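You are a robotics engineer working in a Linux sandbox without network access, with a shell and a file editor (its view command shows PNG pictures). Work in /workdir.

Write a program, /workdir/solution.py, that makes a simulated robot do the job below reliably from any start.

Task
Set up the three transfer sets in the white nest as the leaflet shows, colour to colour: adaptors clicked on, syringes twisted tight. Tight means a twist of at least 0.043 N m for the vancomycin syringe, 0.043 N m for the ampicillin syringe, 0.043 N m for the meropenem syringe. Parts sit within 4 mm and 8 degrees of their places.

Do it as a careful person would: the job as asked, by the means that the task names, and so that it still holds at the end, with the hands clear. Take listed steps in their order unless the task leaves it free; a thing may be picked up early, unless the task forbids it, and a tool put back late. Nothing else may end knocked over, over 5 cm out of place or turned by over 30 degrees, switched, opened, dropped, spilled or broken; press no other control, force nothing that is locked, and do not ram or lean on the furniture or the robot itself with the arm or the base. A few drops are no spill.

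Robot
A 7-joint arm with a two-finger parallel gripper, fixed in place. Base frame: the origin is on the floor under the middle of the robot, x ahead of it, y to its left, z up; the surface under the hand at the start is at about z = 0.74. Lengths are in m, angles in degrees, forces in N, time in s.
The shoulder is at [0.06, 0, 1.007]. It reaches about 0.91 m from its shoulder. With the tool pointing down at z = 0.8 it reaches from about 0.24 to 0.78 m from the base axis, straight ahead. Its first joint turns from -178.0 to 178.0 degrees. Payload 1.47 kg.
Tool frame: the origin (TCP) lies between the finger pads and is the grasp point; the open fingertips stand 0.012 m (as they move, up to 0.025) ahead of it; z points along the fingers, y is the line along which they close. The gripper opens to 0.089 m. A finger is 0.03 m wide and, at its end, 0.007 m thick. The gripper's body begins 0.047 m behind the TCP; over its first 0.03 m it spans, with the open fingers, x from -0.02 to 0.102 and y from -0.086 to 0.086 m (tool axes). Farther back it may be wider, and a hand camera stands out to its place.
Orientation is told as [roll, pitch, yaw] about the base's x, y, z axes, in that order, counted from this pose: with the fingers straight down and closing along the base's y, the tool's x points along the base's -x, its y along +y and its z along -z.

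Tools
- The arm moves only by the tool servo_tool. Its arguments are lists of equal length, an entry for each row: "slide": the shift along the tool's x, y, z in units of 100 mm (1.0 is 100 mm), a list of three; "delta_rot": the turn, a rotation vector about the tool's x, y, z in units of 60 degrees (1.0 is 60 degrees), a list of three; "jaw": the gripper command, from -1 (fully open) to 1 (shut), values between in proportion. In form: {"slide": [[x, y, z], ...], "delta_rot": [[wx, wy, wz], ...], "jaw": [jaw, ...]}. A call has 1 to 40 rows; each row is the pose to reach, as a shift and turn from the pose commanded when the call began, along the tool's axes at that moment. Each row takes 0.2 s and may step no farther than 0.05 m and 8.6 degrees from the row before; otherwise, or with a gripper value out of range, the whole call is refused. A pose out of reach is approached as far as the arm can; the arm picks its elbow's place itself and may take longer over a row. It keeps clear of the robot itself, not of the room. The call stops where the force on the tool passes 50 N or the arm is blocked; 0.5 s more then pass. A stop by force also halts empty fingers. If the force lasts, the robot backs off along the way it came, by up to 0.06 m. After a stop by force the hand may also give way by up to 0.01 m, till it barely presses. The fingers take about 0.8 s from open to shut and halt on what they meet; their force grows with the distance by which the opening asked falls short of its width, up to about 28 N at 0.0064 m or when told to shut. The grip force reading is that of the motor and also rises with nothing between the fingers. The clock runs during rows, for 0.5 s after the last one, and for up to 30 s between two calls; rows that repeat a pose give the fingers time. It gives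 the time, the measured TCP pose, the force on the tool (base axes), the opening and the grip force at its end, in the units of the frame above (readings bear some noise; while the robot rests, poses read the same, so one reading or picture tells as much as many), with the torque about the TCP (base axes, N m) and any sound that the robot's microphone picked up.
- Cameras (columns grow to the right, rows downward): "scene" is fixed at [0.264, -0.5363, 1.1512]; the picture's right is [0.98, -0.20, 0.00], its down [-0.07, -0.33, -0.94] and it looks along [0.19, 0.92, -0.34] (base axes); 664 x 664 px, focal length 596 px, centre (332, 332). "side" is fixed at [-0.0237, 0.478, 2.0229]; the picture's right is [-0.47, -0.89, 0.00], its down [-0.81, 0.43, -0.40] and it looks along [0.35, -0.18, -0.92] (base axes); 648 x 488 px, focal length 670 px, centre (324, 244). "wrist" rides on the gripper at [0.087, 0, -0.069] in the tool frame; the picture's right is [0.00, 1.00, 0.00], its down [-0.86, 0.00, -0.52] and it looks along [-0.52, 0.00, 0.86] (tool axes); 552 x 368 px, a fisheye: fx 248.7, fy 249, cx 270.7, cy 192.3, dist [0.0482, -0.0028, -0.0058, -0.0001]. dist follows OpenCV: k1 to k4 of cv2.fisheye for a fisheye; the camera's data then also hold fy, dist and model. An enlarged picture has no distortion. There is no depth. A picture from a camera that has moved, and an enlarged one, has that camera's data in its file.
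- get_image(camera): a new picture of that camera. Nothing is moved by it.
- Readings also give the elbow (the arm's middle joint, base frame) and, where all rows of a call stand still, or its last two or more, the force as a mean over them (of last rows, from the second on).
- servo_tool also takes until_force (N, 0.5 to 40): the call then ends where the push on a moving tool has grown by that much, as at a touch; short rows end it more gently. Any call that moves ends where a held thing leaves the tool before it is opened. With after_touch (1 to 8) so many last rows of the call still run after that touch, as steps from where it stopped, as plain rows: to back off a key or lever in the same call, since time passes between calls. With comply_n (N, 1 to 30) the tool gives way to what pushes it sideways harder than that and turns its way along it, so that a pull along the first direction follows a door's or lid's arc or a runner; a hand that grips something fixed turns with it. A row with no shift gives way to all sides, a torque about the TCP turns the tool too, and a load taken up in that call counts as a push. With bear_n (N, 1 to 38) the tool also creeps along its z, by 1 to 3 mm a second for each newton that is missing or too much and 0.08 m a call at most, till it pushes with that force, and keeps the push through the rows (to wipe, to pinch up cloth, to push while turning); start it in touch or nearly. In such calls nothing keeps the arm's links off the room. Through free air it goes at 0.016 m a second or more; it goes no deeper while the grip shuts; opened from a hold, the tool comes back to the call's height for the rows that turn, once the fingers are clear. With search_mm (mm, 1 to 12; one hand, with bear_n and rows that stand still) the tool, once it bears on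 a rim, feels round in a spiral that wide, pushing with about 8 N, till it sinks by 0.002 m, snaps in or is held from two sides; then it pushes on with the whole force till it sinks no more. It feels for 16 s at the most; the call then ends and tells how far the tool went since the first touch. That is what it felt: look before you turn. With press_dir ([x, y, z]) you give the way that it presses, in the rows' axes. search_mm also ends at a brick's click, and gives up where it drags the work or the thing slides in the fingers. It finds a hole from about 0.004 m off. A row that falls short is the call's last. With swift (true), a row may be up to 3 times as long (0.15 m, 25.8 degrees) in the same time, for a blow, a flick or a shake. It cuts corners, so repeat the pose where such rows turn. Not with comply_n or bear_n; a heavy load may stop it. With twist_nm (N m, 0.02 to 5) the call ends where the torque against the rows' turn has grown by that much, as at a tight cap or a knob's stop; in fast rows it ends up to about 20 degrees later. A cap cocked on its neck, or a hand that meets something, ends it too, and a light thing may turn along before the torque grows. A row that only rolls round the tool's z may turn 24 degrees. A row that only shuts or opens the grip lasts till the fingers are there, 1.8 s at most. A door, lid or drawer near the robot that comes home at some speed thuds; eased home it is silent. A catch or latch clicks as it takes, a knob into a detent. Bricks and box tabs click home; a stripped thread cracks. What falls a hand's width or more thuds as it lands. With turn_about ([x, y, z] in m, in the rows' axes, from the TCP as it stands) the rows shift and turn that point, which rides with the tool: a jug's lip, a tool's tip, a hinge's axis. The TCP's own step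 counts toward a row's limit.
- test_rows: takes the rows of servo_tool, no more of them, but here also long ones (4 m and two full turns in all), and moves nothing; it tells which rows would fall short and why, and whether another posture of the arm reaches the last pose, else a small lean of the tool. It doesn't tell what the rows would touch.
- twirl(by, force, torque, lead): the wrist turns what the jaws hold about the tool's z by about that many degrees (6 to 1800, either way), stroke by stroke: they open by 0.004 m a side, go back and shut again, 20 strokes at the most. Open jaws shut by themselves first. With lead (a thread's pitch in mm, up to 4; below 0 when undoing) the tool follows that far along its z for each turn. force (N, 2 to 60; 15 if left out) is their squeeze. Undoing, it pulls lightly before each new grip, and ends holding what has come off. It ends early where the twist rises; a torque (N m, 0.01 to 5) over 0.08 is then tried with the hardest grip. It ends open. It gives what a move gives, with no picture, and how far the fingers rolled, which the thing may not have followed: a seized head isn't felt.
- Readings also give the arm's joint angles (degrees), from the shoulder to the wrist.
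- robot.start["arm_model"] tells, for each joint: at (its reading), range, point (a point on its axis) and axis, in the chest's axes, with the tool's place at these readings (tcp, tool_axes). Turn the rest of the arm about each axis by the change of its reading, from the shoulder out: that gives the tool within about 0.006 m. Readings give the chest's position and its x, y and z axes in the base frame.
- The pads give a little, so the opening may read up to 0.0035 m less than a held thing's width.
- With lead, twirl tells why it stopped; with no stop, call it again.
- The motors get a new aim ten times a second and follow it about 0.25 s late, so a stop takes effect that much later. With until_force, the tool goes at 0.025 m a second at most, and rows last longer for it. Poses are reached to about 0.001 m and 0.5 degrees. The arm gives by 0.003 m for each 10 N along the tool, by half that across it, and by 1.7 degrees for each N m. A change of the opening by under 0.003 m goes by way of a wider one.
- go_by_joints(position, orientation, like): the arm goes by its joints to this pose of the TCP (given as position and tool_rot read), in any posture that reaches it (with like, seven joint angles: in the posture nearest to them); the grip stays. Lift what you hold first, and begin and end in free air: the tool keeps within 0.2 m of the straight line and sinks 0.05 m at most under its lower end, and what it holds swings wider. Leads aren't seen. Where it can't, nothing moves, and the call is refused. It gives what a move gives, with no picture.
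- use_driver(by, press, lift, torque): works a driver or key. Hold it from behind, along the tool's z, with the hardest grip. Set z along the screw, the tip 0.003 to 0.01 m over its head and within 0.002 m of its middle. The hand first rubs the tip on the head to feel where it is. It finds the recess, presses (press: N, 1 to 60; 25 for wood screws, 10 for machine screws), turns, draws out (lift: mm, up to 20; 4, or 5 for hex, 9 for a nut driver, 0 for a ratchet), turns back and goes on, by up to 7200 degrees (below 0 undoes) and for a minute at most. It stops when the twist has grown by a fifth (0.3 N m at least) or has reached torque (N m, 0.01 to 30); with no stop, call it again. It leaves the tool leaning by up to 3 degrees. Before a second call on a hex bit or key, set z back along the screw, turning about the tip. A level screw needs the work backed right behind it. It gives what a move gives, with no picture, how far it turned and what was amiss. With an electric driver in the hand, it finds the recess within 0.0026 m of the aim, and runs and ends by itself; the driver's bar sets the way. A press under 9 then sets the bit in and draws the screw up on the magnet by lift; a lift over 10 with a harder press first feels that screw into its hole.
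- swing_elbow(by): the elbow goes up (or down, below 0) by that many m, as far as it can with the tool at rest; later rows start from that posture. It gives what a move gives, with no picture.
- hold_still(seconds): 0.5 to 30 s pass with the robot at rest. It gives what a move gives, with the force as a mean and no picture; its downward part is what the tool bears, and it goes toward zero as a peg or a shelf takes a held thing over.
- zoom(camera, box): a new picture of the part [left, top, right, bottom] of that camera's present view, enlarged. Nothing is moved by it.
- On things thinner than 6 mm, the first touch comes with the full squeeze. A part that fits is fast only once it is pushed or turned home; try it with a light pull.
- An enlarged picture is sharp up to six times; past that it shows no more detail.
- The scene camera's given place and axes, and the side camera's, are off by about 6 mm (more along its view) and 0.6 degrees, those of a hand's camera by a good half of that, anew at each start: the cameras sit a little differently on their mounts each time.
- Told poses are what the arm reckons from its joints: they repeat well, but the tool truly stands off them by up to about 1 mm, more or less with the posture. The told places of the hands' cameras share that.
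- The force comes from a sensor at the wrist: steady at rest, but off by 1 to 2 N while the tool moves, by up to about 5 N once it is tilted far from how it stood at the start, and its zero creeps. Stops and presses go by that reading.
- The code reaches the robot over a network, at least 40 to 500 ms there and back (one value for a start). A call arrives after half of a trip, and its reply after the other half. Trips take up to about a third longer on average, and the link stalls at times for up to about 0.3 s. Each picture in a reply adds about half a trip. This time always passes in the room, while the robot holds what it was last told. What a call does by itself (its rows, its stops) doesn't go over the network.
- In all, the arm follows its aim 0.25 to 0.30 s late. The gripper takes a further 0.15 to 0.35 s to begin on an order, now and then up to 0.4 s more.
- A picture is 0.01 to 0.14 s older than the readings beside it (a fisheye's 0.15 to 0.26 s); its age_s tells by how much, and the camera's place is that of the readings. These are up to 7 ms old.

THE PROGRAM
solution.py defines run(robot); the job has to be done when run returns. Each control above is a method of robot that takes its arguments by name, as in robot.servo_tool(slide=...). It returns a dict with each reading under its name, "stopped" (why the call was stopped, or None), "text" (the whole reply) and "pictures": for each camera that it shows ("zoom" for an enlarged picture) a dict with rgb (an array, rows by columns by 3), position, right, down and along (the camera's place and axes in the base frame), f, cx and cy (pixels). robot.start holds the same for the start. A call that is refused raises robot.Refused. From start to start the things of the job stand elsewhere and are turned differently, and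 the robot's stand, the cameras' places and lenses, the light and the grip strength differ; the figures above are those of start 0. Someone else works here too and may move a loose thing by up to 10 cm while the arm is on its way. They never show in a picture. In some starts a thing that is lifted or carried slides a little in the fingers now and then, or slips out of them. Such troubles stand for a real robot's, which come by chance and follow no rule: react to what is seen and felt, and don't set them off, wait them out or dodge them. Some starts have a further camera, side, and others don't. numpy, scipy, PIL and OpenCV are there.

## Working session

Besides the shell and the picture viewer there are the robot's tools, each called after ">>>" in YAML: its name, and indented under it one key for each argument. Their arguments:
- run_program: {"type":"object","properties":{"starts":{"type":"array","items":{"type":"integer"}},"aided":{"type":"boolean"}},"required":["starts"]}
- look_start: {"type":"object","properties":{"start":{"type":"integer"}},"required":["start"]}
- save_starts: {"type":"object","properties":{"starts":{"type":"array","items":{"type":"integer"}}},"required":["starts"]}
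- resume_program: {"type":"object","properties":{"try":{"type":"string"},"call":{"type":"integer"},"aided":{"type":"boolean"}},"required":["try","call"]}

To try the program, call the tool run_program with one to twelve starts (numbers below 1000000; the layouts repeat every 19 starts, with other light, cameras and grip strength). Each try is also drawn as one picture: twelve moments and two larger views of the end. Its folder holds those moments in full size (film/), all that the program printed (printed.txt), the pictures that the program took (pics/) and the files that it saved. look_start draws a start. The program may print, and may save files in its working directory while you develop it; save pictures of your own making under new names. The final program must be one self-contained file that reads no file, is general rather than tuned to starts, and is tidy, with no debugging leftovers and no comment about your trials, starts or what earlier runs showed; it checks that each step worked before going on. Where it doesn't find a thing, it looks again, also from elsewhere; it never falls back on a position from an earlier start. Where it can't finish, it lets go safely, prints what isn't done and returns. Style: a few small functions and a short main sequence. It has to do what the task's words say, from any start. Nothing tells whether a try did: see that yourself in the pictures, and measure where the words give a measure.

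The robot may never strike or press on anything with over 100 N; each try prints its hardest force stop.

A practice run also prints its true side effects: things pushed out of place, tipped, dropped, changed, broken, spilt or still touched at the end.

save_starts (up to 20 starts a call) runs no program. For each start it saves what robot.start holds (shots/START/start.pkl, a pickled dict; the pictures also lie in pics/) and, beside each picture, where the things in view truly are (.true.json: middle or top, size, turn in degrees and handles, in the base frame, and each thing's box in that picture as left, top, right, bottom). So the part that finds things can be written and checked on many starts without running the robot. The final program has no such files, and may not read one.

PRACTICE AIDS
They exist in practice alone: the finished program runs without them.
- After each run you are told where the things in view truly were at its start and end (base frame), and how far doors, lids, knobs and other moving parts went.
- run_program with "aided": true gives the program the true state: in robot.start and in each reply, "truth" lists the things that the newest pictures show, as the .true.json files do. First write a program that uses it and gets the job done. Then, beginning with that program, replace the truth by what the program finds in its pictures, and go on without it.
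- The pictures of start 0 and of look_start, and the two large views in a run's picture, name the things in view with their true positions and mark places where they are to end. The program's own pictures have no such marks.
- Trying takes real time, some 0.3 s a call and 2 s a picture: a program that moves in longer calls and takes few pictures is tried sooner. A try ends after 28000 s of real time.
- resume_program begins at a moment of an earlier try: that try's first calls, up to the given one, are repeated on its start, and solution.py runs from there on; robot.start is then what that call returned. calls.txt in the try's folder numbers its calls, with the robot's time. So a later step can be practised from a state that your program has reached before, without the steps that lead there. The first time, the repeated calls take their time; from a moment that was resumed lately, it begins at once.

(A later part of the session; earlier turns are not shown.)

```bash
cd /workdir; cat src/g_job*
```

```text
# ---------------------------------------------------------------- the job

THREAD = 450  # how far a syringe turns from the start of its thread until it is home
TIGHT = 0.08  # N m, well over the twist that is asked for
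HIGH = 1.07  # a height of the hand that is clear of the work
ATTEMPTS = 12
SETBACKS = (Trouble, ValueError, LookupError, cv2.error)  # a fit without data raises one of the last three


class Job(Eyes):
    """Taking and fitting."""

    def __init__(self, robot):
        super().__init__(robot)
        self.key = self.held = self.width = self.origin = self.current = None
        self.done, self.moved_aside, self.steps = set(), set(), 0
        self.turned, self.fastened = collections.Counter(), collections.Counter()

    def in_hand(self):
        return self.arm.tool @ self.held

    def holding(self):
        self.arm.rest()
        if self.arm.opening < 0.003:
            self.key = None
        return self.key is not None

    def hover(self, tool, width):
        """Bring the open fingers to just short of a grasp."""
        self.arm.grip(width + SPARE)
        self.travel(tool @ HOVER)

    def take(self, key, grasp, views):
        """Take a part and lift it, after a last look from just above; tells whether it was still there."""
        arm, where = self.arm, self.parts[key]
        self.hover(grasp.tool, grasp.width)
        last = self.view_of(key, where)
        now = refit(key, [where], views + [last], (2, 2, 2, 4, 4, 4 * (key[0] == "syringe")))[0]
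        print("   hover", round(support(key, now, [last]), 2))  # DEBUG
        if support(key, now, [last]) < SURE:
            self.inspect(key)
            now = where
            if apart(key[0], self.parts[key], where) > 0.0025:
                return False
            self.hover(grasp.tool, grasp.width)
        self.parts[key] = self.origin = now
        self.close_on(key, now @ np.linalg.inv(where) @ grasp.tool, grasp.width)
        arm.move(shifted(arm.tool, 0.05 * UP))
        return True

    def close_on(self, key, tool, width):
        arm = self.arm
        arm.move(tool @ pose(-0.035 * UP))
        arm.move(tool, 0.005, until_force=5)
        if np.linalg.norm(arm.tool[:3, 3] - tool[:3, 3]) < 0.003:
            arm.free_force = arm.force
            arm.grip(0)
            if abs(arm.opening - width) < 0.004:
                self.key, self.width, self.held = key, width, centred(np.linalg.inv(arm.tool) @ self.parts.pop(key))
                return
            arm.grip(width + SPARE)
        print("   no hold", (arm.tool - tool)[:3, 3] / MM, arm.opening)  # DEBUG
        arm.move(arm.tool @ HOVER)
        raise Trouble(f"the fingers did not get hold of the {name(key)}")

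    def let_go(self):
        """Open the fingers and draw the hand back along them."""
        arm = self.arm
        self.parts[self.key], self.key = self.in_hand(), None
        arm.grip(self.width + SPARE)
        clear = arm.tool @ HOVER
        arm.move(clear)
        if np.linalg.norm((arm.tool - clear)[:3, 3]) > 0.02:
            raise Trouble("the hand could not draw back")

    def check_hold(self):
        """See that the part is still in the fingers and how it sits there; tells whether it has swung."""
        arm, key, before = self.arm, self.key, self.held
        if not self.holding():
            raise Trouble(f"the {name(key)} slipped out")
        self.held = measure_held(key, arm.tool, before, [self.view_of(key, self.in_hand(), 24)])
        return before[:3, 2] @ self.held[:3, 2] < np.cos(np.radians(4))

    def carry(self, plan, height):
        """Bring the held part to this height over the pose that `plan` gives, and plan anew if it swings."""
        for _ in range(3):
            where, *more = plan()
            self.travel(shifted(where, height * UP) @ np.linalg.inv(self.held), apply(self.held, part_points(self.key[0])))
            if not self.check_hold():
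                break
        return where, *more

    def lower(self, where, free_height):
        """Bring the held part down toward a pose until it touches."""
        arm = self.arm
        arm.settle(shifted(where, free_height * UP) @ np.linalg.inv(self.held))
        arm.free_force = arm.force
        arm.move(shifted(arm.tool, -(free_height + 0.013) * UP), 0.003, until_force=3)

    def above(self, where):
        return (self.in_hand() - where)[2, 3]

    def park(self, avoid=()):
        """Put the held part down at a free place, or else back where it was."""
        def plan():
            where = self.parking(self.key, self.held, self.width, avoid)
            return [self.origin if where is None else where]

        self.lower(*self.carry(plan, 0.06), 0.015)
        self.let_go()

    def insert(self):
        """Set the held part loosely into its seat; tells how far the hand can turn from there."""
        arm, key, kind = self.arm, self.key, self.key[0]
        rim, play = (ON_RIM[kind] - LOOSE[kind]) * MM, 0.01 if kind == "vial" else 0.0018

        def plan():
            cost, where, arc = self.placing(key, self.held, self.width)
            if not np.isfinite(cost) or abs(arm.opening - self.width) > 0.003:
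                raise Trouble(f"the {name(key)} can't be seated as it is held")
            return where, arc

        for _ in range(2):
            where, arc = self.carry(plan, rim + 0.03)
            views = [self.view_of_nest([apply(self.in_hand(), part_points(kind) * [1.1, 1.1, 1])])]
            nests = [self.fixtures["nest"], fit("nest", self.fixtures["nest"], views, (1, 1, 0, 0, 0, 0.5))]
            if min((0.35 - edge_votes("nest", nest, views)).sum() for nest in nests) > 20:
                raise Trouble("the nest has moved")
            self.lower(where, rim + 0.008)
            if abs(self.above(where)) > 0.0018 and self.check_hold():
                arm.move(shifted(arm.tool, 0.03 * UP))
                continue
            print("   touch gap", self.above(where))  # DEBUG
            if self.above(where) > play:
                arm.press([arm.tool] * 3, 8, sink=0.05, search_mm=4)
                arm.unload()
                print("   search gap", self.above(where), (self.in_hand() - where)[:2, 3])  # DEBUG
            if -0.004 - play < self.above(where) < play + 0.0007 or kind == "syringe" and self.caught():
                return arc
            arm.move(shifted(arm.tool, 0.03 * UP))
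        raise Trouble(f"the {name(key)} did not go into its place")

    def caught(self):
        """Whether the held syringe's thread has caught: a short lift then takes the set along."""
        arm, down = self.arm, self.arm.tool
        points = np.concatenate([apply(self.parts[kind, self.key[1]], np.concatenate(circles(PROFILE[kind]))[:, :3] * MM)
                                 for kind in KINDS[:2]])
        before = self.close_up(points)
        arm.move(shifted(down, 0.008 * UP), 0.004)
        after = self.close_up(points)
        points = points[before.maps[before.pixels(points) + (SEEN,)] > 0]
        stays, follows = (np.abs(before.rgb[before.pixels(points)] - after.rgb[after.pixels(points + rise)]).mean()
                          for rise in (0, (arm.tool - down)[:3, 3]))
        print("   caught", stays, follows)  # DEBUG
        if follows < 0.8 * stays:
            arm.move(down, 0.002, until_force=3)
        return follows < 0.8 * stays

    def click(self):
        """Press the held adaptor onto its vial and let go. One click proves it fast; so do three silent presses."""
        arm, key = self.arm, self.key
        heard = arm.press([arm.tool] * 12, 22, sink=0.006).get("heard")
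        print("   click", heard, self.above(self.home(key)), arm.force - arm.free_force)  # DEBUG
        arm.unload()
        if not heard and self.above(self.home(key)) > LEEWAY["adaptor"] * MM:
            arm.move(shifted(arm.tool, 0.03 * UP))
            raise Trouble(f"the {name(key)} did not click")
        self.fastened[key] += 3 if heard else 1
        self.let_go()

    def press_again(self, key):
        """Take an adaptor that sits on its vial from above, and press it."""
        grasp = next((grasp for grasp in self.grasps(key) if lean(grasp.held) > 145), None)
        if grasp is None:
            return self.make_room(key, self.hole(key[1]))
        self.hover(grasp.tool, grasp.width)
        self.close_on(key, grasp.tool, grasp.width)
        self.click()

    def flange_turn(self, where):
        """How far a syringe has to turn clockwise for its flange to lie along the nest, as in the leaflet."""
        return (bearing(where[:3, 0]) - bearing(self.fixtures["nest"][:3, 0]) + 4) % 180 - 4

    def stroke(self, arc, force):
        """Set the held syringe straight, turn it clockwise while pressing it down, and let go; tells the last twist."""
        arm, key, start = self.arm, self.key, self.in_hand()
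        left = self.flange_turn(start)
        angle = max(min(arc + 4, left + 180 * (left < 4), 166 - arm.joints[6]), 0) * (arc > 0)
        straight = pose(self.hole(key[1]) + (start[2, 3] - TABLE) * UP, z=bearing(start[:3, 0]))
        turning = spun(straight, -np.linspace(0, angle, int(angle / 8) + 2)) @ np.linalg.inv(self.held)
        arm.press(between(arm.tool, turning[0], 5) + list(turning), force)
        self.turned[key] += (bearing(start[:3, 0]) - bearing(self.in_hand()[:3, 0]) + 90) % 360 - 90
        moment, push, lever = arm.moment, arm.force, (self.in_hand() - arm.tool)[:3, 3]
        info = arm.reply["stopped"], (self.in_hand() - straight)[:3, 3] / MM  # DEBUG
        arm.unload()
        self.let_go()
        twist = (moment - arm.moment - np.cross(lever, push - arm.force))[2]
        print("   stroke", round(angle), force, "twist", round(twist, 3), round(self.turned[key]), push - arm.force, *info)  # DEBUG
        return twist

    def twist_grasp(self, key):
        """The hold on a seated syringe that gives the longest stroke: (tool pose, width, angle)."""
        places = spun(pose(self.home(key)[:3, 3], z=bearing(self.parts[key][:3, 0])), -ROLLS)
        best = -np.inf, None
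        for slant in (0, 10, 20, 30):
            tools = places @ hold(87, 10, slant)
            costs = self.cost(tools, 0.05, self.stack(key[1]), [tools @ HOVER])
            for i in range(0, len(ROLLS), 6):
                arc, tool = free_arc(costs, i), self.parts[key] @ pose(z=-ROLLS[i]) @ hold(87, 10, slant)
                value = min(arc, 90) + arc / 8 - slant - 10 * (i % 12 > 0) if arc > 0 else -np.inf
                best = max(best, (value, (tool, 0.036 if i % 12 else 0.021, arc)), key=lambda pair: pair[0])
        return best[1]

    def tighten(self, key):
        """Twist a seated syringe, stroke by stroke, until it is tight and its flange lies along the nest."""
        felt = 0
        for _ in range(20):
            grasp = self.twist_grasp(key)
            if grasp is None:
                return self.make_room(key, self.hole(key[1]))
            tool, width, arc = grasp
            self.hover(tool, width)
            self.close_on(key, tool, width)
            twist = self.stroke(arc, 16)
            felt += twist * (twist > 0.05 and self.turned[key] > THREAD - 15)
            if felt > TIGHT and self.turned[key] > THREAD + 30 and self.flange_turn(self.parts[key]) < 4:
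                self.fastened[key] += 1
                return
        raise Trouble(f"the {name(key)} does not get tight")

    def make_room(self, key, point):
        """Move the part nearest to a point that the hand can't get at, of those that are not yet fastened."""
        gaps = {other: np.linalg.norm(where[:2, 3] - point[:2]) for other, where in self.parts.items()
                if other != key and (other, key) not in self.moved_aside
                and (not self.is_home(other) or other[0] == key[0] == "vial")}
        for other in sorted(gaps, key=gaps.get):
            if gaps[other] < 0.2 and self.grasps(other):
                views = self.inspect(other)
                grasp = self.choose_grasp(other, 12)[0]
                if grasp and self.take(other, grasp, views):
                    self.park([point])
                    self.moved_aside.add((other, key))
                return
        raise Trouble(f"the {name(key)} can't be reached")

    def bring(self, key, views):
        """Take a part and seat it, or prepare the way for that."""
        grasp, cost = self.choose_grasp(key, 12)
        print("   grasp", key, round(cost, 2), grasp and (round(180 - lean(grasp.held)), grasp.width))  # DEBUG
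        if grasp is None:
            return self.make_room(key, centre(key[0], self.parts[key]))
        if cost > DETOUR and self.seat_blocked(key):
            return self.make_room(key, self.hole(key[1]))
        if not self.take(key, grasp, views):
            return
        if cost > DETOUR:
            return self.park()
        arc = self.insert()
        if key[0] == "vial":
            self.let_go()
        elif key[0] == "adaptor":
            self.click()
        else:
            self.stroke(arc, 6)

    def advance(self, key):
        """Look at a part and do the next thing that it needs."""
        views = self.inspect(key)
        if not self.is_home(key):
            self.turned[key] = self.fastened[key] = 0
            self.bring(key, views)
        elif key[0] == "adaptor" and (self.fastened[key] < 3 or self.proud(key) > 0.003):
            self.press_again(key)
        elif key[0] == "syringe" and self.fastened[key] < (3 if self.askew(key) > 0.0027 else 1):
            self.done -= {("syringe", colour) for colour in range(3)}
            self.tighten(key)
        else:
            self.done.add(key)

    def next_part(self):
        """The next part of the present step: the one begun, one lying at the nest, one for a far hole, or the easiest."""
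        def rank(key):
            if self.is_home(key):
                return 2 if self.fastened[key] else 0, 0
            far = np.linalg.norm((self.hole(key[1]) - SHOULDER)[:2]) - 0.67
            near = fixture_distance("nest", self.fixtures["nest"], centre(key[0], self.parts[key])[None])[0] < 0.03
            cost = self.choose_grasp(key)[1]
            return 1, min(cost, 5) - 200 * max(far, 0) - 30 * near + 99 * np.isinf(cost)

        self.done = {key for key in self.done if key in self.parts and self.is_home(key)}
        self.done |= {(BELOW[kind], colour) for kind, colour in self.parts if kind in BELOW and self.is_home((kind, colour))}
        left = [key for key in PARTS if key not in self.done]
        seen = [key for key in left if key[0] == left[0][0] and key in self.parts]
        if not seen:
            self.current = left[0]
            raise Trouble(f"the {name(left[0])} was not found")
        return self.current if self.current in seen and self.in_nest(self.current) else min(seen, key=rank)

    def work(self):
        while self.unsure:
            self.inspect(self.unsure.pop())
        while len(self.done) < len(PARTS) and self.steps < 80:
            self.current, self.steps = self.next_part(), self.steps + 1
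            self.advance(self.current)

    def withdraw(self):
        """Put down whatever is still held, if need be right below, and take the hand away from the work."""
        arm = self.arm
        with contextlib.suppress(*SETBACKS, self.robot.Refused):
            if self.holding():
                self.park()
        with contextlib.suppress(*SETBACKS, self.robot.Refused):
            if self.holding():
                arm.move(shifted(arm.tool, (TABLE - arm.tool[2, 3]) * UP), 0.01, until_force=3)
                self.let_go()
            self.travel(pose(SHOULDER + 0.42 * heading(arm.joints[0]) + HIGH * UP, z=arm.joints[0], x=180))


def run(robot):
    job = Job(robot)
    job.arm.move(shifted(job.arm.tool, max(HIGH - job.arm.tool[2, 3], 0) * UP))
    for attempt in range(ATTEMPTS):
        try:
            if job.holding():
                job.park()
            job.survey(attempt, job.current)
            job.work()
            break
        except (*SETBACKS, robot.Refused) as trouble:
            traceback.print_exc(file=_log) if not isinstance(trouble, Trouble) else 0  # DEBUG
            print(f"Looking again: {trouble}.")
    job.withdraw()
    left = [name(key) for key in PARTS if key not in job.done]
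    print("Not done: " + ", ".join(left) if left else "All three sets are fitted and tight.")
```

```bash
cd /workdir; cat src/a_head.py src/d_arm.py src/e_plan.py
```

```text
"""Sets up three transfer sets (vial, adaptor, syringe) in the nest, colour to colour.

Lengths are in metres and angles in degrees, except in the shape tables, which are in millimetres.
A part's pose is a 4 x 4 matrix with its origin at the part's foot and its z along the part's axis.
"""
import collections
import contextlib
import itertools

import cv2
import numpy as np
from scipy.optimize import least_squares
from scipy.spatial.transform import Rotation

MM = 0.001
UP = np.array([0.0, 0.0, 1.0])
TABLE = 0.740
SHOULDER = np.array([0.06, 0.0, 0.0])
COLOURS = ("blue", "green", "red")
KINDS = ("vial", "adaptor", "syringe")
RANDOM = np.random.default_rng(0)

# Outlines of the round parts as (height, radius), from the foot up.
PROFILE = {
    "vial": [(0, 19), (2, 21), (51, 21), (60, 10), (63.9, 8), (64, 10), (73, 10)],
    "adaptor": [(0, 14.5), (14, 14.5), (17, 12), (17.1, 7.5), (29, 7.5), (29.1, 3.9), (37, 3.9)],
    "syringe": [(0, 6.8), (8, 6.8), (13, 10.5), (100, 10.5), (100.1, 4), (111.9, 4), (112, 10.5), (114, 10.5)],
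}

# Cylinders (from, to, radius) that enclose the parts.
CYLINDERS = {"vial": [(0, 57, 21), (0, 73, 11)], "adaptor": [(0, 17, 14.5), (0, 37, 8)],
             "syringe": [(0, 114, 11), (97, 100, 21)]}


class Trouble(Exception):
    """A step did not work out."""


# ---------------------------------------------------------------- geometry

def unit(v):
    return v / (np.linalg.norm(v, axis=-1, keepdims=True) + 1e-12)


def pose(position=(0, 0, 0), **turns):
    """A pose from a position and turns about its own axes, such as pose(p, z=90, y=10)."""
    matrix = np.eye(4)
    matrix[:3, 3] = position
    for axis, angle in turns.items():
        matrix[:3, :3] = matrix[:3, :3] @ Rotation.from_euler(axis, angle, degrees=True).as_matrix()
    return matrix


def apply(matrix, points):
    return points @ np.swapaxes(matrix[..., :3, :3], -1, -2) + matrix[..., None, :3, 3]


def shifted(matrix, shift):
    return pose(shift) @ matrix


def between(start, end, count):
    """Poses in equal steps from one pose to another, the last of them at the end."""
    turn = Rotation.from_matrix(end[:3, :3] @ start[:3, :3].T)
    poses = [shifted(start, (end - start)[:3, 3] * (i + 1) / count) for i in range(count)]
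    for i, matrix in enumerate(poses):
        matrix[:3, :3] = (turn ** ((i + 1) / count)).as_matrix() @ matrix[:3, :3]
    return poses


def heading(angle):
    angle = np.radians(angle)
    return np.stack([np.cos(angle), np.sin(angle), 0 * angle], -1)


def bearing(v):
    return np.degrees(np.arctan2(v[..., 1], v[..., 0]))


def lean(matrix):
    return np.degrees(np.arccos(np.clip(matrix[2, 2], -1, 1)))


def pitch(matrix):
    """How far a pose's z is turned about the y axis."""
    return np.degrees(np.arctan2(matrix[0, 2], matrix[2, 2]))


def grid(*axes):
    return np.stack(np.meshgrid(*axes, indexing="ij"), -1).reshape(-1, len(axes)).astype(float)


def ring(radius, height, angles):
    return radius * heading(np.array(angles, float)) + height * UP


def ramp(value, low, high):
    return np.clip((value - low) / (high - low), 0, 1)


def length(kind):
    return PROFILE[kind][-1][0] * MM


def centre(kind, where):
    return where[:3, 3] + length(kind) / 2 * where[:3, 2]


def apart(kind, first, second):
    """How far a part's foot or top moves from one pose to another."""
    ends = np.array([0 * UP, length(kind) * UP])
    return np.linalg.norm(apply(first, ends) - apply(second, ends), axis=1).max()


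def lowest(kind, foot, axis):
    """The height of a part's lowest point."""
    height, radius = np.array(PROFILE[kind]).T * MM
    rise = axis[..., 2:]
    return foot[..., 2] + (height * rise - radius * np.sqrt(np.abs(1 - rise ** 2))).min(-1)


def hand_boxes(opening):
    """The hand as boxes (low corner, high corner) in the tool frame, in millimetres."""
    half = opening / MM / 2
    tip = np.interp(half, [10, 21, 33, 44.5], [25, 22.5, 18.5, 12])
    boxes = []
    for x, y0, y1, z0, z1 in [(15, half, half + 7, tip - 15, tip), (15, half, half + 13, tip - 38, tip - 15),
                              (17, half + 4, half + 24, tip - 50, tip - 32), (25, half + 10, half + 42, tip - 80, tip - 50)]:
        boxes += [((-x, y0, z0), (x, y1, z1)), ((-x, -y1, z0), (x, -y0, z1))]
    return boxes + [((-26, -53, -85), (26, 53, -47)), ((-58, -20, -130), (-30, 20, -85)), ((-38, -50, -150), (38, 50, -85)),
                    ((76, -15, -95), (108, 15, -61)), ((35, -6, -125), (80, 6, -90)), ((-50, -50, -300), (50, 50, -150))]


def box_points(low, high, step):
    points = grid(*map(np.linspace, low, high, np.ceil(np.subtract(high, low) / step).astype(int) + 1))
    return points[(np.isclose(points, low) | np.isclose(points, high)).any(1)] * MM


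# ---------------------------------------------------------------- the arm

FINGERS_DOWN = np.diag([-1.0, 1.0, -1.0])
POLE = np.array([-0.103, 0.173])

# The part of each joint's range that is planned with; the robot's own pole limits the first.
JOINT_LIMITS = np.array([(-170, 108), (-110, 112), (-1, 1), (30, 172), (-170, 170), (-88, 165), (-158, 158)])
FULL_OPENING = 0.0887


class Arm:
    """The robot's controls, its last readings and a model of its joints."""

    def __init__(self, robot):
        self.robot, self.jaw = robot, -1.0
        self.note(robot.start)
        model, chest = robot.start["arm_model"], np.array(robot.start["chest position"])
        self.zero, self.points, self.axes = np.array(model["at"]), model["point"] + chest, unit(np.array(model["axis"]))
        self.zero_tool = pose(model["tcp"] + chest)
        self.zero_tool[:3, :3] = np.array(model["tool_axes"]).T
        self.lens = apply(np.linalg.inv(self.tool), np.array([robot.start["pictures"]["wrist"]["position"]]))
        self.missed = []
        self.rest()
        self.free_force = self.force

    def note(self, reply):
        self.reply, self.opening, self.resting = reply, reply["gripper_width"], False
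        self.tool = pose(reply["position"])
        self.tool[:3, :3] = Rotation.from_euler("xyz", reply["tool_rot"], degrees=True).as_matrix() @ FINGERS_DOWN
        self.joints, self.force, self.moment = (np.array(reply[key]) for key in ("joint angles", "force", "moment"))
        return reply

    def rest(self):
        """Come to rest, so that a picture and the readings belong together."""
        if not self.resting:
            self.note(self.robot.hold_still(seconds=0.5))
            self.resting = True

    def forward(self, joints):
        """Tool poses, and the points and axes of the joints, for rows of joint angles."""
        chain, points, axes = np.tile(np.eye(4), (len(joints), 1, 1)), [], []
        for point, axis, angle in zip(self.points, self.axes, np.radians(joints - self.zero).T):
            points.append(chain[:, :3, :3] @ point + chain[:, :3, 3])
            axes.append(chain[:, :3, :3] @ axis)
            chain[:, :3, :3] = chain[:, :3, :3] @ Rotation.from_rotvec(np.outer(angle, axis)).as_matrix()
            chain[:, :3, 3] = points[-1] - chain[:, :3, :3] @ point
        return chain @ self.zero_tool, np.stack(points, 1), np.stack(axes, 1)

    def solve(self, goals):
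        """Joint angles with the elbow up for tool poses, and which of the poses are well within reach."""
        joints = np.tile([0.0, 15, 0, 100, 0, 65, 0], (len(goals), 1))
        joints[:, 0] = bearing(goals[:, :3, 3] - 0.2 * goals[:, :3, 2] - SHOULDER)
        joints[:, 6] = (joints[:, 0] - bearing(goals[:, :3, 1]) + 90) % 360 - 180
        used = [0, 1, 3, 4, 5, 6]
        for _ in range(25):
            tools, points, axes = self.forward(joints)
            turn = Rotation.from_matrix(goals[:, :3, :3] @ np.swapaxes(tools[:, :3, :3], 1, 2)).as_rotvec()
            error = np.hstack([goals[:, :3, 3] - tools[:, :3, 3], 0.3 * turn])
            jacobian = np.concatenate([np.cross(axes, tools[:, None, :3, 3] - points), 0.3 * axes], 2)[:, used]
            step = np.linalg.solve(jacobian @ np.swapaxes(jacobian, 1, 2) + 1e-4 * np.eye(6), jacobian @ error[..., None])[..., 0]
            joints[:, used] += np.degrees(step / np.maximum(1, np.abs(step).max(1, keepdims=True) / 0.4))
        joints[:, 6] = (joints[:, 6] + 180) % 360 - 180
        within = ((joints >= JOINT_LIMITS[:, 0]) & (joints <= JOINT_LIMITS[:, 1])).all(1)
        for missed in self.missed:
            within &= np.abs((goals - missed) * np.outer([1, 1, 0.3, 0], [0.2, 0.2, 0.2, 1])).max((1, 2)) > 0.025
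        return joints, within & (np.linalg.norm(error, axis=1) < MM)

    def follow(self, goals, **options):
        """Run through tool poses, one row each."""
        steps = np.linalg.inv(self.tool) @ np.array(goals)
        return self.note(self.robot.servo_tool(
            slide=(steps[:, :3, 3] / 0.1).tolist(), jaw=[self.jaw] * len(steps),
            delta_rot=(Rotation.from_matrix(steps[:, :3, :3]).as_rotvec(degrees=True) / 60).tolist(), **options))

    def move(self, goal, step=0.02, **options):
        """Go straight to a tool pose."""
        angle = np.degrees(Rotation.from_matrix(goal[:3, :3] @ self.tool[:3, :3].T).magnitude())
        count = int(min(max(np.linalg.norm((goal - self.tool)[:3, 3]) / step, angle / 7), 38)) + 1
        return self.follow(between(self.tool, goal, count) + [goal], **options)

    def settle(self, goal):
        """Go to a tool pose and correct what is left of the way."""
        for _ in range(4):
            self.move(goal)
            if np.linalg.norm(goal[:3, 3] - self.tool[:3, 3]) < 0.6 * MM:
                break

    def swing(self, goal, joints, splits=3):
        """Go by the joints to a tool pose; a way that is refused is taken in halves, and at last in a straight line."""
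        angles = Rotation.from_matrix(goal[:3, :3] @ FINGERS_DOWN).as_euler("xyz", degrees=True)
        try:
            self.note(self.robot.go_by_joints(position=goal[:3, 3].tolist(), orientation=angles.tolist(), like=joints.tolist()))
        except self.robot.Refused:
            if splits:
                halfway = (self.joints + joints) / 2
                self.swing(self.forward(halfway[None])[0][0], halfway, splits - 1)
                self.swing(goal, joints, splits - 1)
            else:
                self.move(goal)
        if np.linalg.norm(goal[:3, 3] - self.tool[:3, 3]) > 0.01:
            self.missed += [goal] * (not self.reply["stopped"])
            raise Trouble(f"the arm did not arrive ({self.reply['stopped'] or 'out of reach'})")

    def grip(self, opening):
        jaw = float(np.clip(1 - 2 * opening / FULL_OPENING, -1, 1))
        if jaw != self.jaw:
            self.jaw = jaw
            self.follow([self.tool])
            if abs(self.opening - opening) > 0.002:
                self.rest()

    def press(self, goals, force, sink=0.001, **options):
        """Run through tool poses while pressing down on a thing that may sink by about so much.

        The loaded arm gives upward and outward, so the press is aimed a little inward.
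        """
        reach = (self.tool[:3, 3] - SHOULDER) * [1, 1, 0]
        give = (0.2 * unit(reach) + (1.5 * np.linalg.norm(reach) - 0.15) * UP) * MM
        way = -unit(force * give + sink * UP)
        return self.follow(goals, bear_n=float(np.clip(force - self.free_force @ way, 1, 30)),
                           press_dir=(self.tool[:3, :3].T @ way).tolist(), **options)

    def unload(self):
        """Give way until the hand barely presses."""
        if (self.force - self.free_force)[2] > 3:
            self.press([self.tool] * 8, 1, 0)


# ---------------------------------------------------------------- what stands where, and what the hand can reach

ROLLS = np.arange(0, 360, 15)
HOVER = pose((0, 0, -0.07))
SPARE = 0.014
DETOUR = 10
Grasp = collections.namedtuple("Grasp", "cost tool held width")

# Ways to hold a part: (height of the held point, its depth beyond the TCP, width, slants of the hand, cost).
# A syringe held above FLANGE_ZONE has the pads along the sides of its flange.
GRIPS = {
    "vial": [(44, 12, 42, range(0, 106, 15), 0), (44, 18, 42, (45, 60, 120), 0.5), (16, 18, 42, range(45, 136, 15), 1)],
    "adaptor": [(25.5, 18.5, 15, [0], 0), (25, 21, 15, (10, 20, 30), 0.2), (9, 19, 29, [0], 0.4), (10, 20, 29, (10, 20), 0.4),
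                (8, 17, 29, range(60, 121, 15), 0), (4, 20, 29, range(75, 136, 15), 1), (38, 24, 15, (105, 120), 1.5)],
    "syringe": [(87, 10, 21, (0, 10, 20, 30), 0), (55, 10, 21, (45, 60), 0.3), (64, 10, 21, [60], 0.3),
                (55, 17, 21, [90], 0.3), (55, 21, 21, (70, 110), 0.3), (28, 21, 21, (70, 90, 110), 0.5)],
}
FLANGE_ZONE = 70

# Ways to look at a thing: (turn of the hand's slant away from the line to the shoulder, slant, cost).
LOOKS = [(0, 0, 0), (0, 20, 0.1), (0, 40, 0.3), (0, 55, 0.5), (-70, 35, 2.5), (70, 35, 2.5)]

BELOW = {"adaptor": "vial", "syringe": "adaptor"}

# Heights of a part's foot over the table (mm): on the rim of its seat, loosely in it, and home.
ON_RIM = {"vial": 31, "adaptor": 84, "syringe": 111}
LOOSE = {"vial": 11, "adaptor": 79.5, "syringe": 106}
SEATED = {"vial": 11, "adaptor": 74, "syringe": 103}

# How far above its place a part may stand (mm) and need no more than a press or a twist.
LEEWAY = {"vial": 3, "adaptor": 7, "syringe": 5.5}


def hand_points(opening):
    boxes = hand_boxes(opening)
    return np.concatenate([box_points(*box, 10 if i < 4 else (17, 17, 8) if i < 9 else 17 if i < 13 else 35) for i, box in enumerate(boxes)])


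def part_points(kind):
    height, radius = np.array(PROFILE[kind]).T
    rings = [ring(np.interp(h, height, radius), h, range(0, 360, 45)) for h in np.linspace(0, height[-1], 11)]
    return np.concatenate(rings + [grid([-18, 18], [-10.5, 10.5], [FLANGE])] * (kind == "syringe")) * MM


def anchor(kind, where):
    return where[:3, 3] + ANCHOR[kind] * MM * where[:3, 2]


def hold(height, depth, slant):
    """The tool's pose in the frame of the part that it holds."""
    return pose(height * MM * UP, x=180, y=slant) @ pose(-depth * MM * UP)


def spun(where, angles):
    return np.array([where @ pose(z=angle) for angle in angles])


def centred(held):
    """A part's pose in the tool's frame once the closing fingers have centred and squared it."""
    square = pose(held[:3, 3] * [1, 0, 1], y=pitch(held))
    return square @ pose(z=bearing(square[:3, :3].T @ held[:3, 0]))


def levelled(where):
    """The same place of a round part, with its y level."""
    return pose(where[:3, 3], z=bearing(where[:3, 2]), y=lean(where))


def free_arc(costs, start):
    """How far the hand can turn on from one of a ring of poses, up to half a turn."""
    ahead = np.isfinite(np.roll(costs, -start))[:13]
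    return 15 * (np.cumprod(ahead).sum() - 1)


class Bench:
    """The known things on the table, and the choice of hand poses among them."""

    def __init__(self, arm):
        self.arm, self.fixtures, self.parts = arm, {}, {}
        self.ground = [arm.tool[:3, 3]]

    def hole(self, colour):
        return apply(self.fixtures["nest"], HOLES[[colour]] * MM * [1, 1, 0])[0]

    def home(self, key, heights=SEATED):
        """A part's pose in the finished set."""
        return pose(self.hole(key[1]) + heights[key[0]] * MM * UP, z=bearing(self.fixtures["nest"][:3, 0]))

    def seat(self, key):
        """A part's pose when it is set loosely into the hole, or on the part below it as that stands now."""
        where, below = self.home(key, LOOSE), (BELOW.get(key[0]), key[1])
        if below in self.parts:
            where[:2, 3] = (self.parts[below] @ pose(length(below[0]) * UP))[:2, 3]
        return where

    def in_nest(self, key):
        return np.linalg.norm(self.parts[key][:2, 3] - self.hole(key[1])[:2]) < 0.009 and lean(self.parts[key]) < 45

    def stack(self, colour):
        return [key for key in self.parts if key[1] == colour and self.in_nest(key)]

    def proud(self, key):
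        """How far a part stands above its place."""
        return (self.parts[key] - self.home(key))[2, 3]

    def is_home(self, key):
        return self.in_nest(key) and -3 < self.proud(key) / MM < LEEWAY[key[0]] and lean(self.parts[key]) < 12

    def askew(self, key):
        """How far a part's middle is beside its place."""
        return np.linalg.norm((centre(key[0], self.parts[key]) - self.hole(key[1]))[:2])

    def move_nest(self, nest):
        """Note a new pose of the nest; the parts in it go along."""
        for key in [key for key in self.parts if self.in_nest(key)]:
            self.parts[key] = nest @ np.linalg.inv(self.fixtures["nest"]) @ self.parts[key]
        self.fixtures["nest"] = nest

    def clearance(self, points, ignore=()):
        """How far points are from the table, the robot's column and pole, and the known things."""
        gaps = [points[..., 2] - TABLE, np.maximum(np.linalg.norm(points[..., :2], axis=-1) - 0.14, points[..., 2] - 1.05),
                np.linalg.norm(points[..., :2] - POLE, axis=-1) - 0.045]
        gaps += [fixture_distance(kind, where, points) - (0.008 if kind == "leaflet" else 0)
                 for kind, where in self.fixtures.items()]
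        gaps += [part_distance(key[0], where, points) - 0.003 for key, where in self.parts.items() if key not in ignore]
        return np.minimum.reduce(gaps)

    def room(self, tools, joints, points, ignore=()):
        """For each tool pose, the least clearance of these hand points and of the forearm."""
        links = self.arm.forward(joints)[1]
        forearm = np.linspace(links[:, 3], links[:, 5], 5, axis=1)
        hand = [self.clearance(apply(tools[i:i + 100], points), ignore).min(1) for i in range(0, len(tools), 100)]
        return np.minimum(np.concatenate(hand), self.clearance(forearm, ignore).min(1) - 0.065)

    def cost(self, tools, opening, ignore=(), ways_in=()):
        """How awkward each tool pose is, coming through the poses in `ways_in`; infinite where it can't be done."""
        total = np.zeros(len(tools))
        for poses in [tools, *ways_in]:
            left = np.flatnonzero(np.isfinite(total))
            if not len(left):
                break
            joints, fine = self.arm.solve(poses[left])
            total[left[~fine]] = np.inf
            if fine.any():
                left, joints = left[fine], joints[fine]
                room = self.room(poses[left], joints, hand_points(opening), ignore)
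                total[left] += np.where(room > 0.001, ramp(room, 0.012, 0) + 0.001 * np.abs(joints[:, 6])
                                        + 0.3 * ramp(joints[:, 3], 45, 30) + 0.2 * ramp(joints[:, 5], 20, 5)
                                        + 0.3 * (1 + poses[left, 2, 2]), np.inf)
        return total

    def grasps(self, key, nudge=(0, 0)):
        """The ways to take a part, cheapest first, with the best roll of the hand for each grip."""
        kind, where, found = key[0], self.parts[key], []
        ignore = self.stack(key[1]) if self.in_nest(key) else [key]
        for height, depth, width, slants, extra in GRIPS[kind]:
            aligned = kind == "syringe" and height > FLANGE_ZONE
            places = spun(where, (0, 180)) if aligned else spun(levelled(where), ROLLS + nudge[0])
            slants = sorted({sign * slant + nudge[1] for slant in slants for sign in (1, -1)})
            tools = places @ np.array([hold(height, depth, slant) for slant in slants])[:, None]
            costs = np.full(tools.shape[:2], np.inf)
            down = tools[..., 2, 2] < -0.4
            costs[down] = self.cost(tools[down], width * MM + SPARE, ignore, [tools[down] @ HOVER])
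            for row, options, slant in zip(costs, tools, slants):
                if np.isfinite(row.min()):
                    tool = options[row.argmin()]
                    found.append(Grasp(row.min() + extra + abs(slant) / 50, tool, centred(np.linalg.inv(tool) @ where), width * MM))
        return sorted(found, key=lambda grasp: grasp.cost)

    def placing(self, key, held, width):
        """The cost and the best pose for seating a part that is held so, and how far it can be turned there."""
        places = spun(self.seat(key), -ROLLS)
        tools = shifted(places, (SEATED[key[0]] - LOOSE[key[0]]) * MM * UP) @ np.linalg.inv(held)
        costs = self.cost(tools, width + SPARE, [key, *self.stack(key[1])], [shifted(tools, 0.05 * UP), tools @ HOVER])
        arcs = np.array([free_arc(costs, i) for i in range(len(ROLLS))]) * (key[0] == "syringe" and lean(held) > 145)
        best = (costs - arcs / 180).argmin()
        return costs[best], places[best], arcs[best]

    def choose_grasp(self, key, nudges=1):
        """The best way to take a part and its cost, which is DETOUR higher if the part can't be seated so."""
        best = None, np.inf
        for nudge in [(0, 0), *RANDOM.uniform(-7, 7, (nudges - 1, 2))]:
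            for grasp in self.grasps(key, nudge)[:8]:
                total = grasp.cost + min(self.placing(key, grasp.held, grasp.width)[0], DETOUR + 9 * ramp(lean(grasp.held), 120, 60))
                best = min(best, (grasp, total), key=lambda pair: pair[1])
            if best[0] is not None:
                break
        return best

    def seat_blocked(self, key):
        """Whether a part can't be seated even if it is held in the best way."""
        height, depth, width = GRIPS[key[0]][0][:3]
        return all(self.placing(key, np.linalg.inv(hold(height, depth, slant)), width * MM)[0] == np.inf for slant in (0, 15, 30))

    def free_spots(self):
        """Points well apart on the known part of the table, the roomiest and handiest first."""
        hull = cv2.convexHull(np.array(self.ground, np.float32)[:, :2].copy())
        spots = np.array([p for p in table_points(0.015) if cv2.pointPolygonTest(hull, p[:2], True) > -0.01])
        gaps = np.minimum.reduce([fixture_distance(k, w, spots) for k, w in self.fixtures.items()]
                                 + [part_distance(k[0], w, spots + 0.02 * UP) for k, w in self.parts.items()])
        merit = 4 * np.minimum(gaps, 0.1) - np.abs(np.linalg.norm((spots - SHOULDER)[:, :2], axis=1) - 0.52)
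        chosen = []
        for spot in spots[gaps > 0.025][np.argsort(-merit[gaps > 0.025])]:
            if all(np.linalg.norm(spot - other) > 0.04 for other in chosen):
                chosen.append(spot)
        return chosen[:14]

    def parking(self, key, held, width, avoid):
        """A free pose for a held part, away from the points in `avoid`, from which it is easy to take again."""
        body, options = part_points(key[0]), []
        for slant in (180, 90):
            tilt = np.sign(pitch(held)) * slant - pitch(held)
            turned = np.array([pose(z=roll, x=180, y=tilt) @ held for roll in ROLLS])
            turned[:, :3, 3] -= apply(turned, np.array([length(key[0]) / 2 * UP]))[:, 0]
            turned[:, 2, 3] -= apply(turned[0], body)[:, 2].min()
            for spot in self.free_spots():
                places = shifted(turned, spot)
                tools = shifted(places, 0.003 * UP) @ np.linalg.inv(held)
                costs = self.cost(tools, width + SPARE, [key], [tools @ HOVER]) + (places[:, :2, 2] * unit(spot[:2])).sum(1)
                costs[self.clearance(apply(places, body) + 0.005 * UP, [key]).min(1) < 0.004] = np.inf
                costs += sum(5 * ramp(np.linalg.norm((spot - point)[:2]), 0.15, 0.05) for point in avoid)
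                options += [(costs[i] + 3 * (slant == 90), places[i]) for i in np.argsort(costs)[:1 + 2 * (slant == 90)]]
        best = np.inf, None
        for cost, where in sorted(options, key=lambda option: option[0])[:24]:
            if cost < best[0] and np.isfinite(cost):
                self.parts[key] = where
                best = min(best, (cost + min(self.choose_grasp(key)[1], 30), where), key=lambda pair: pair[0])
                del self.parts[key]
        return best[1]

    def vantages(self, point, count, distance, ignore=()):
        """Hand poses that see a point from directions as different as can be."""
        outward = bearing(point - SHOULDER)
        tools = np.array([pose(point, z=outward + aside, y=-slant) @ pose(z=roll, x=180) @ pose(-distance * UP)
                          for aside, slant, _ in LOOKS for roll in ROLLS[::2]])
        costs = self.cost(tools, 0.07, ways_in=[shifted(tools, rise * UP) for rise in (-0.01, 0.02)]) / 2
        costs += np.repeat([extra for _, _, extra in LOOKS], len(ROLLS) // 2)
        rays = unit(apply(tools, self.arm.lens)[:, 0] - point)
        hidden = self.clearance(point + rays[:, None] * np.arange(0.03, 0.16, 0.01)[:, None], ignore).min(1)
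        costs += 1.5 * ramp(hidden, 0.015, 0) + ramp(rays[:, 2], 0.87, 1)
        chosen = []
        while len(chosen) < count and np.isfinite(costs.min()):
            chosen.append(tools[costs.argmin()])
            costs = costs + 2 * ramp(rays @ rays[costs.argmin()], 0.7, 1)
        if not chosen:
            raise Trouble("there is no place to look from")
        return chosen

    def risk(self, path, points, slack):
        """How closely a way through joint postures passes the known things; infinite if it touches them."""
        joints = np.concatenate([np.linspace(a, b, int(np.abs(b - a).max() / 4) + 12) for a, b in zip(path, path[1:])])
        tools = self.arm.forward(joints)[0]
        room = self.room(tools, joints, points)
        if room.min() < min(0.003, room[0], room[-1]) - slack:
            return np.inf
        steps = np.linalg.norm(np.diff(apply(tools, points[::40]), axis=0), axis=2).max(1)
        return ramp(room[1:], 0.03, 0) ** 2 @ steps + 0.006 * len(path)

    def travel(self, goal, load=None):
        """Swing to a hand pose by the clearest way, going by raised postures if need be."""
        arm = self.arm
        end = arm.solve(goal[None])[0][0]
        points = hand_points(arm.opening) if load is None else np.concatenate([hand_points(arm.opening), load])
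        for slack in (0.001, 0.001, 0.0025, 0.004):
            vias = []
            for tool, joints in ((arm.tool, arm.joints), (goal, end)):
                raised, fine = arm.solve(np.array([shifted(tool, 0.05 * UP), shifted(tool, 0.11 * UP), tool @ HOVER]))
                folded = np.array([joints[0], -11, 0, 112, 0, 79, joints[6]])
                vias.append([[]] + [[q] for q in raised[fine]] + [[folded]] + [[q, folded] for q in raised[fine][:1]])
            best = np.inf, None
            for stops in sorted((out + back[::-1] for out in vias[0] for back in vias[1]), key=len):
                if 0.006 * (len(stops) + 2) < best[0]:
                    best = min(best, (self.risk([arm.joints, *stops, end], points, slack), stops), key=lambda pair: pair[0])
            if np.isfinite(best[0]):
                for stop in best[1]:
                    arm.swing(arm.forward(stop[None])[0][0], stop)
                return arm.swing(goal, end)
            arm.move(shifted(arm.tool, 0.04 * UP))
        raise Trouble("there is no clear way for the arm")
```

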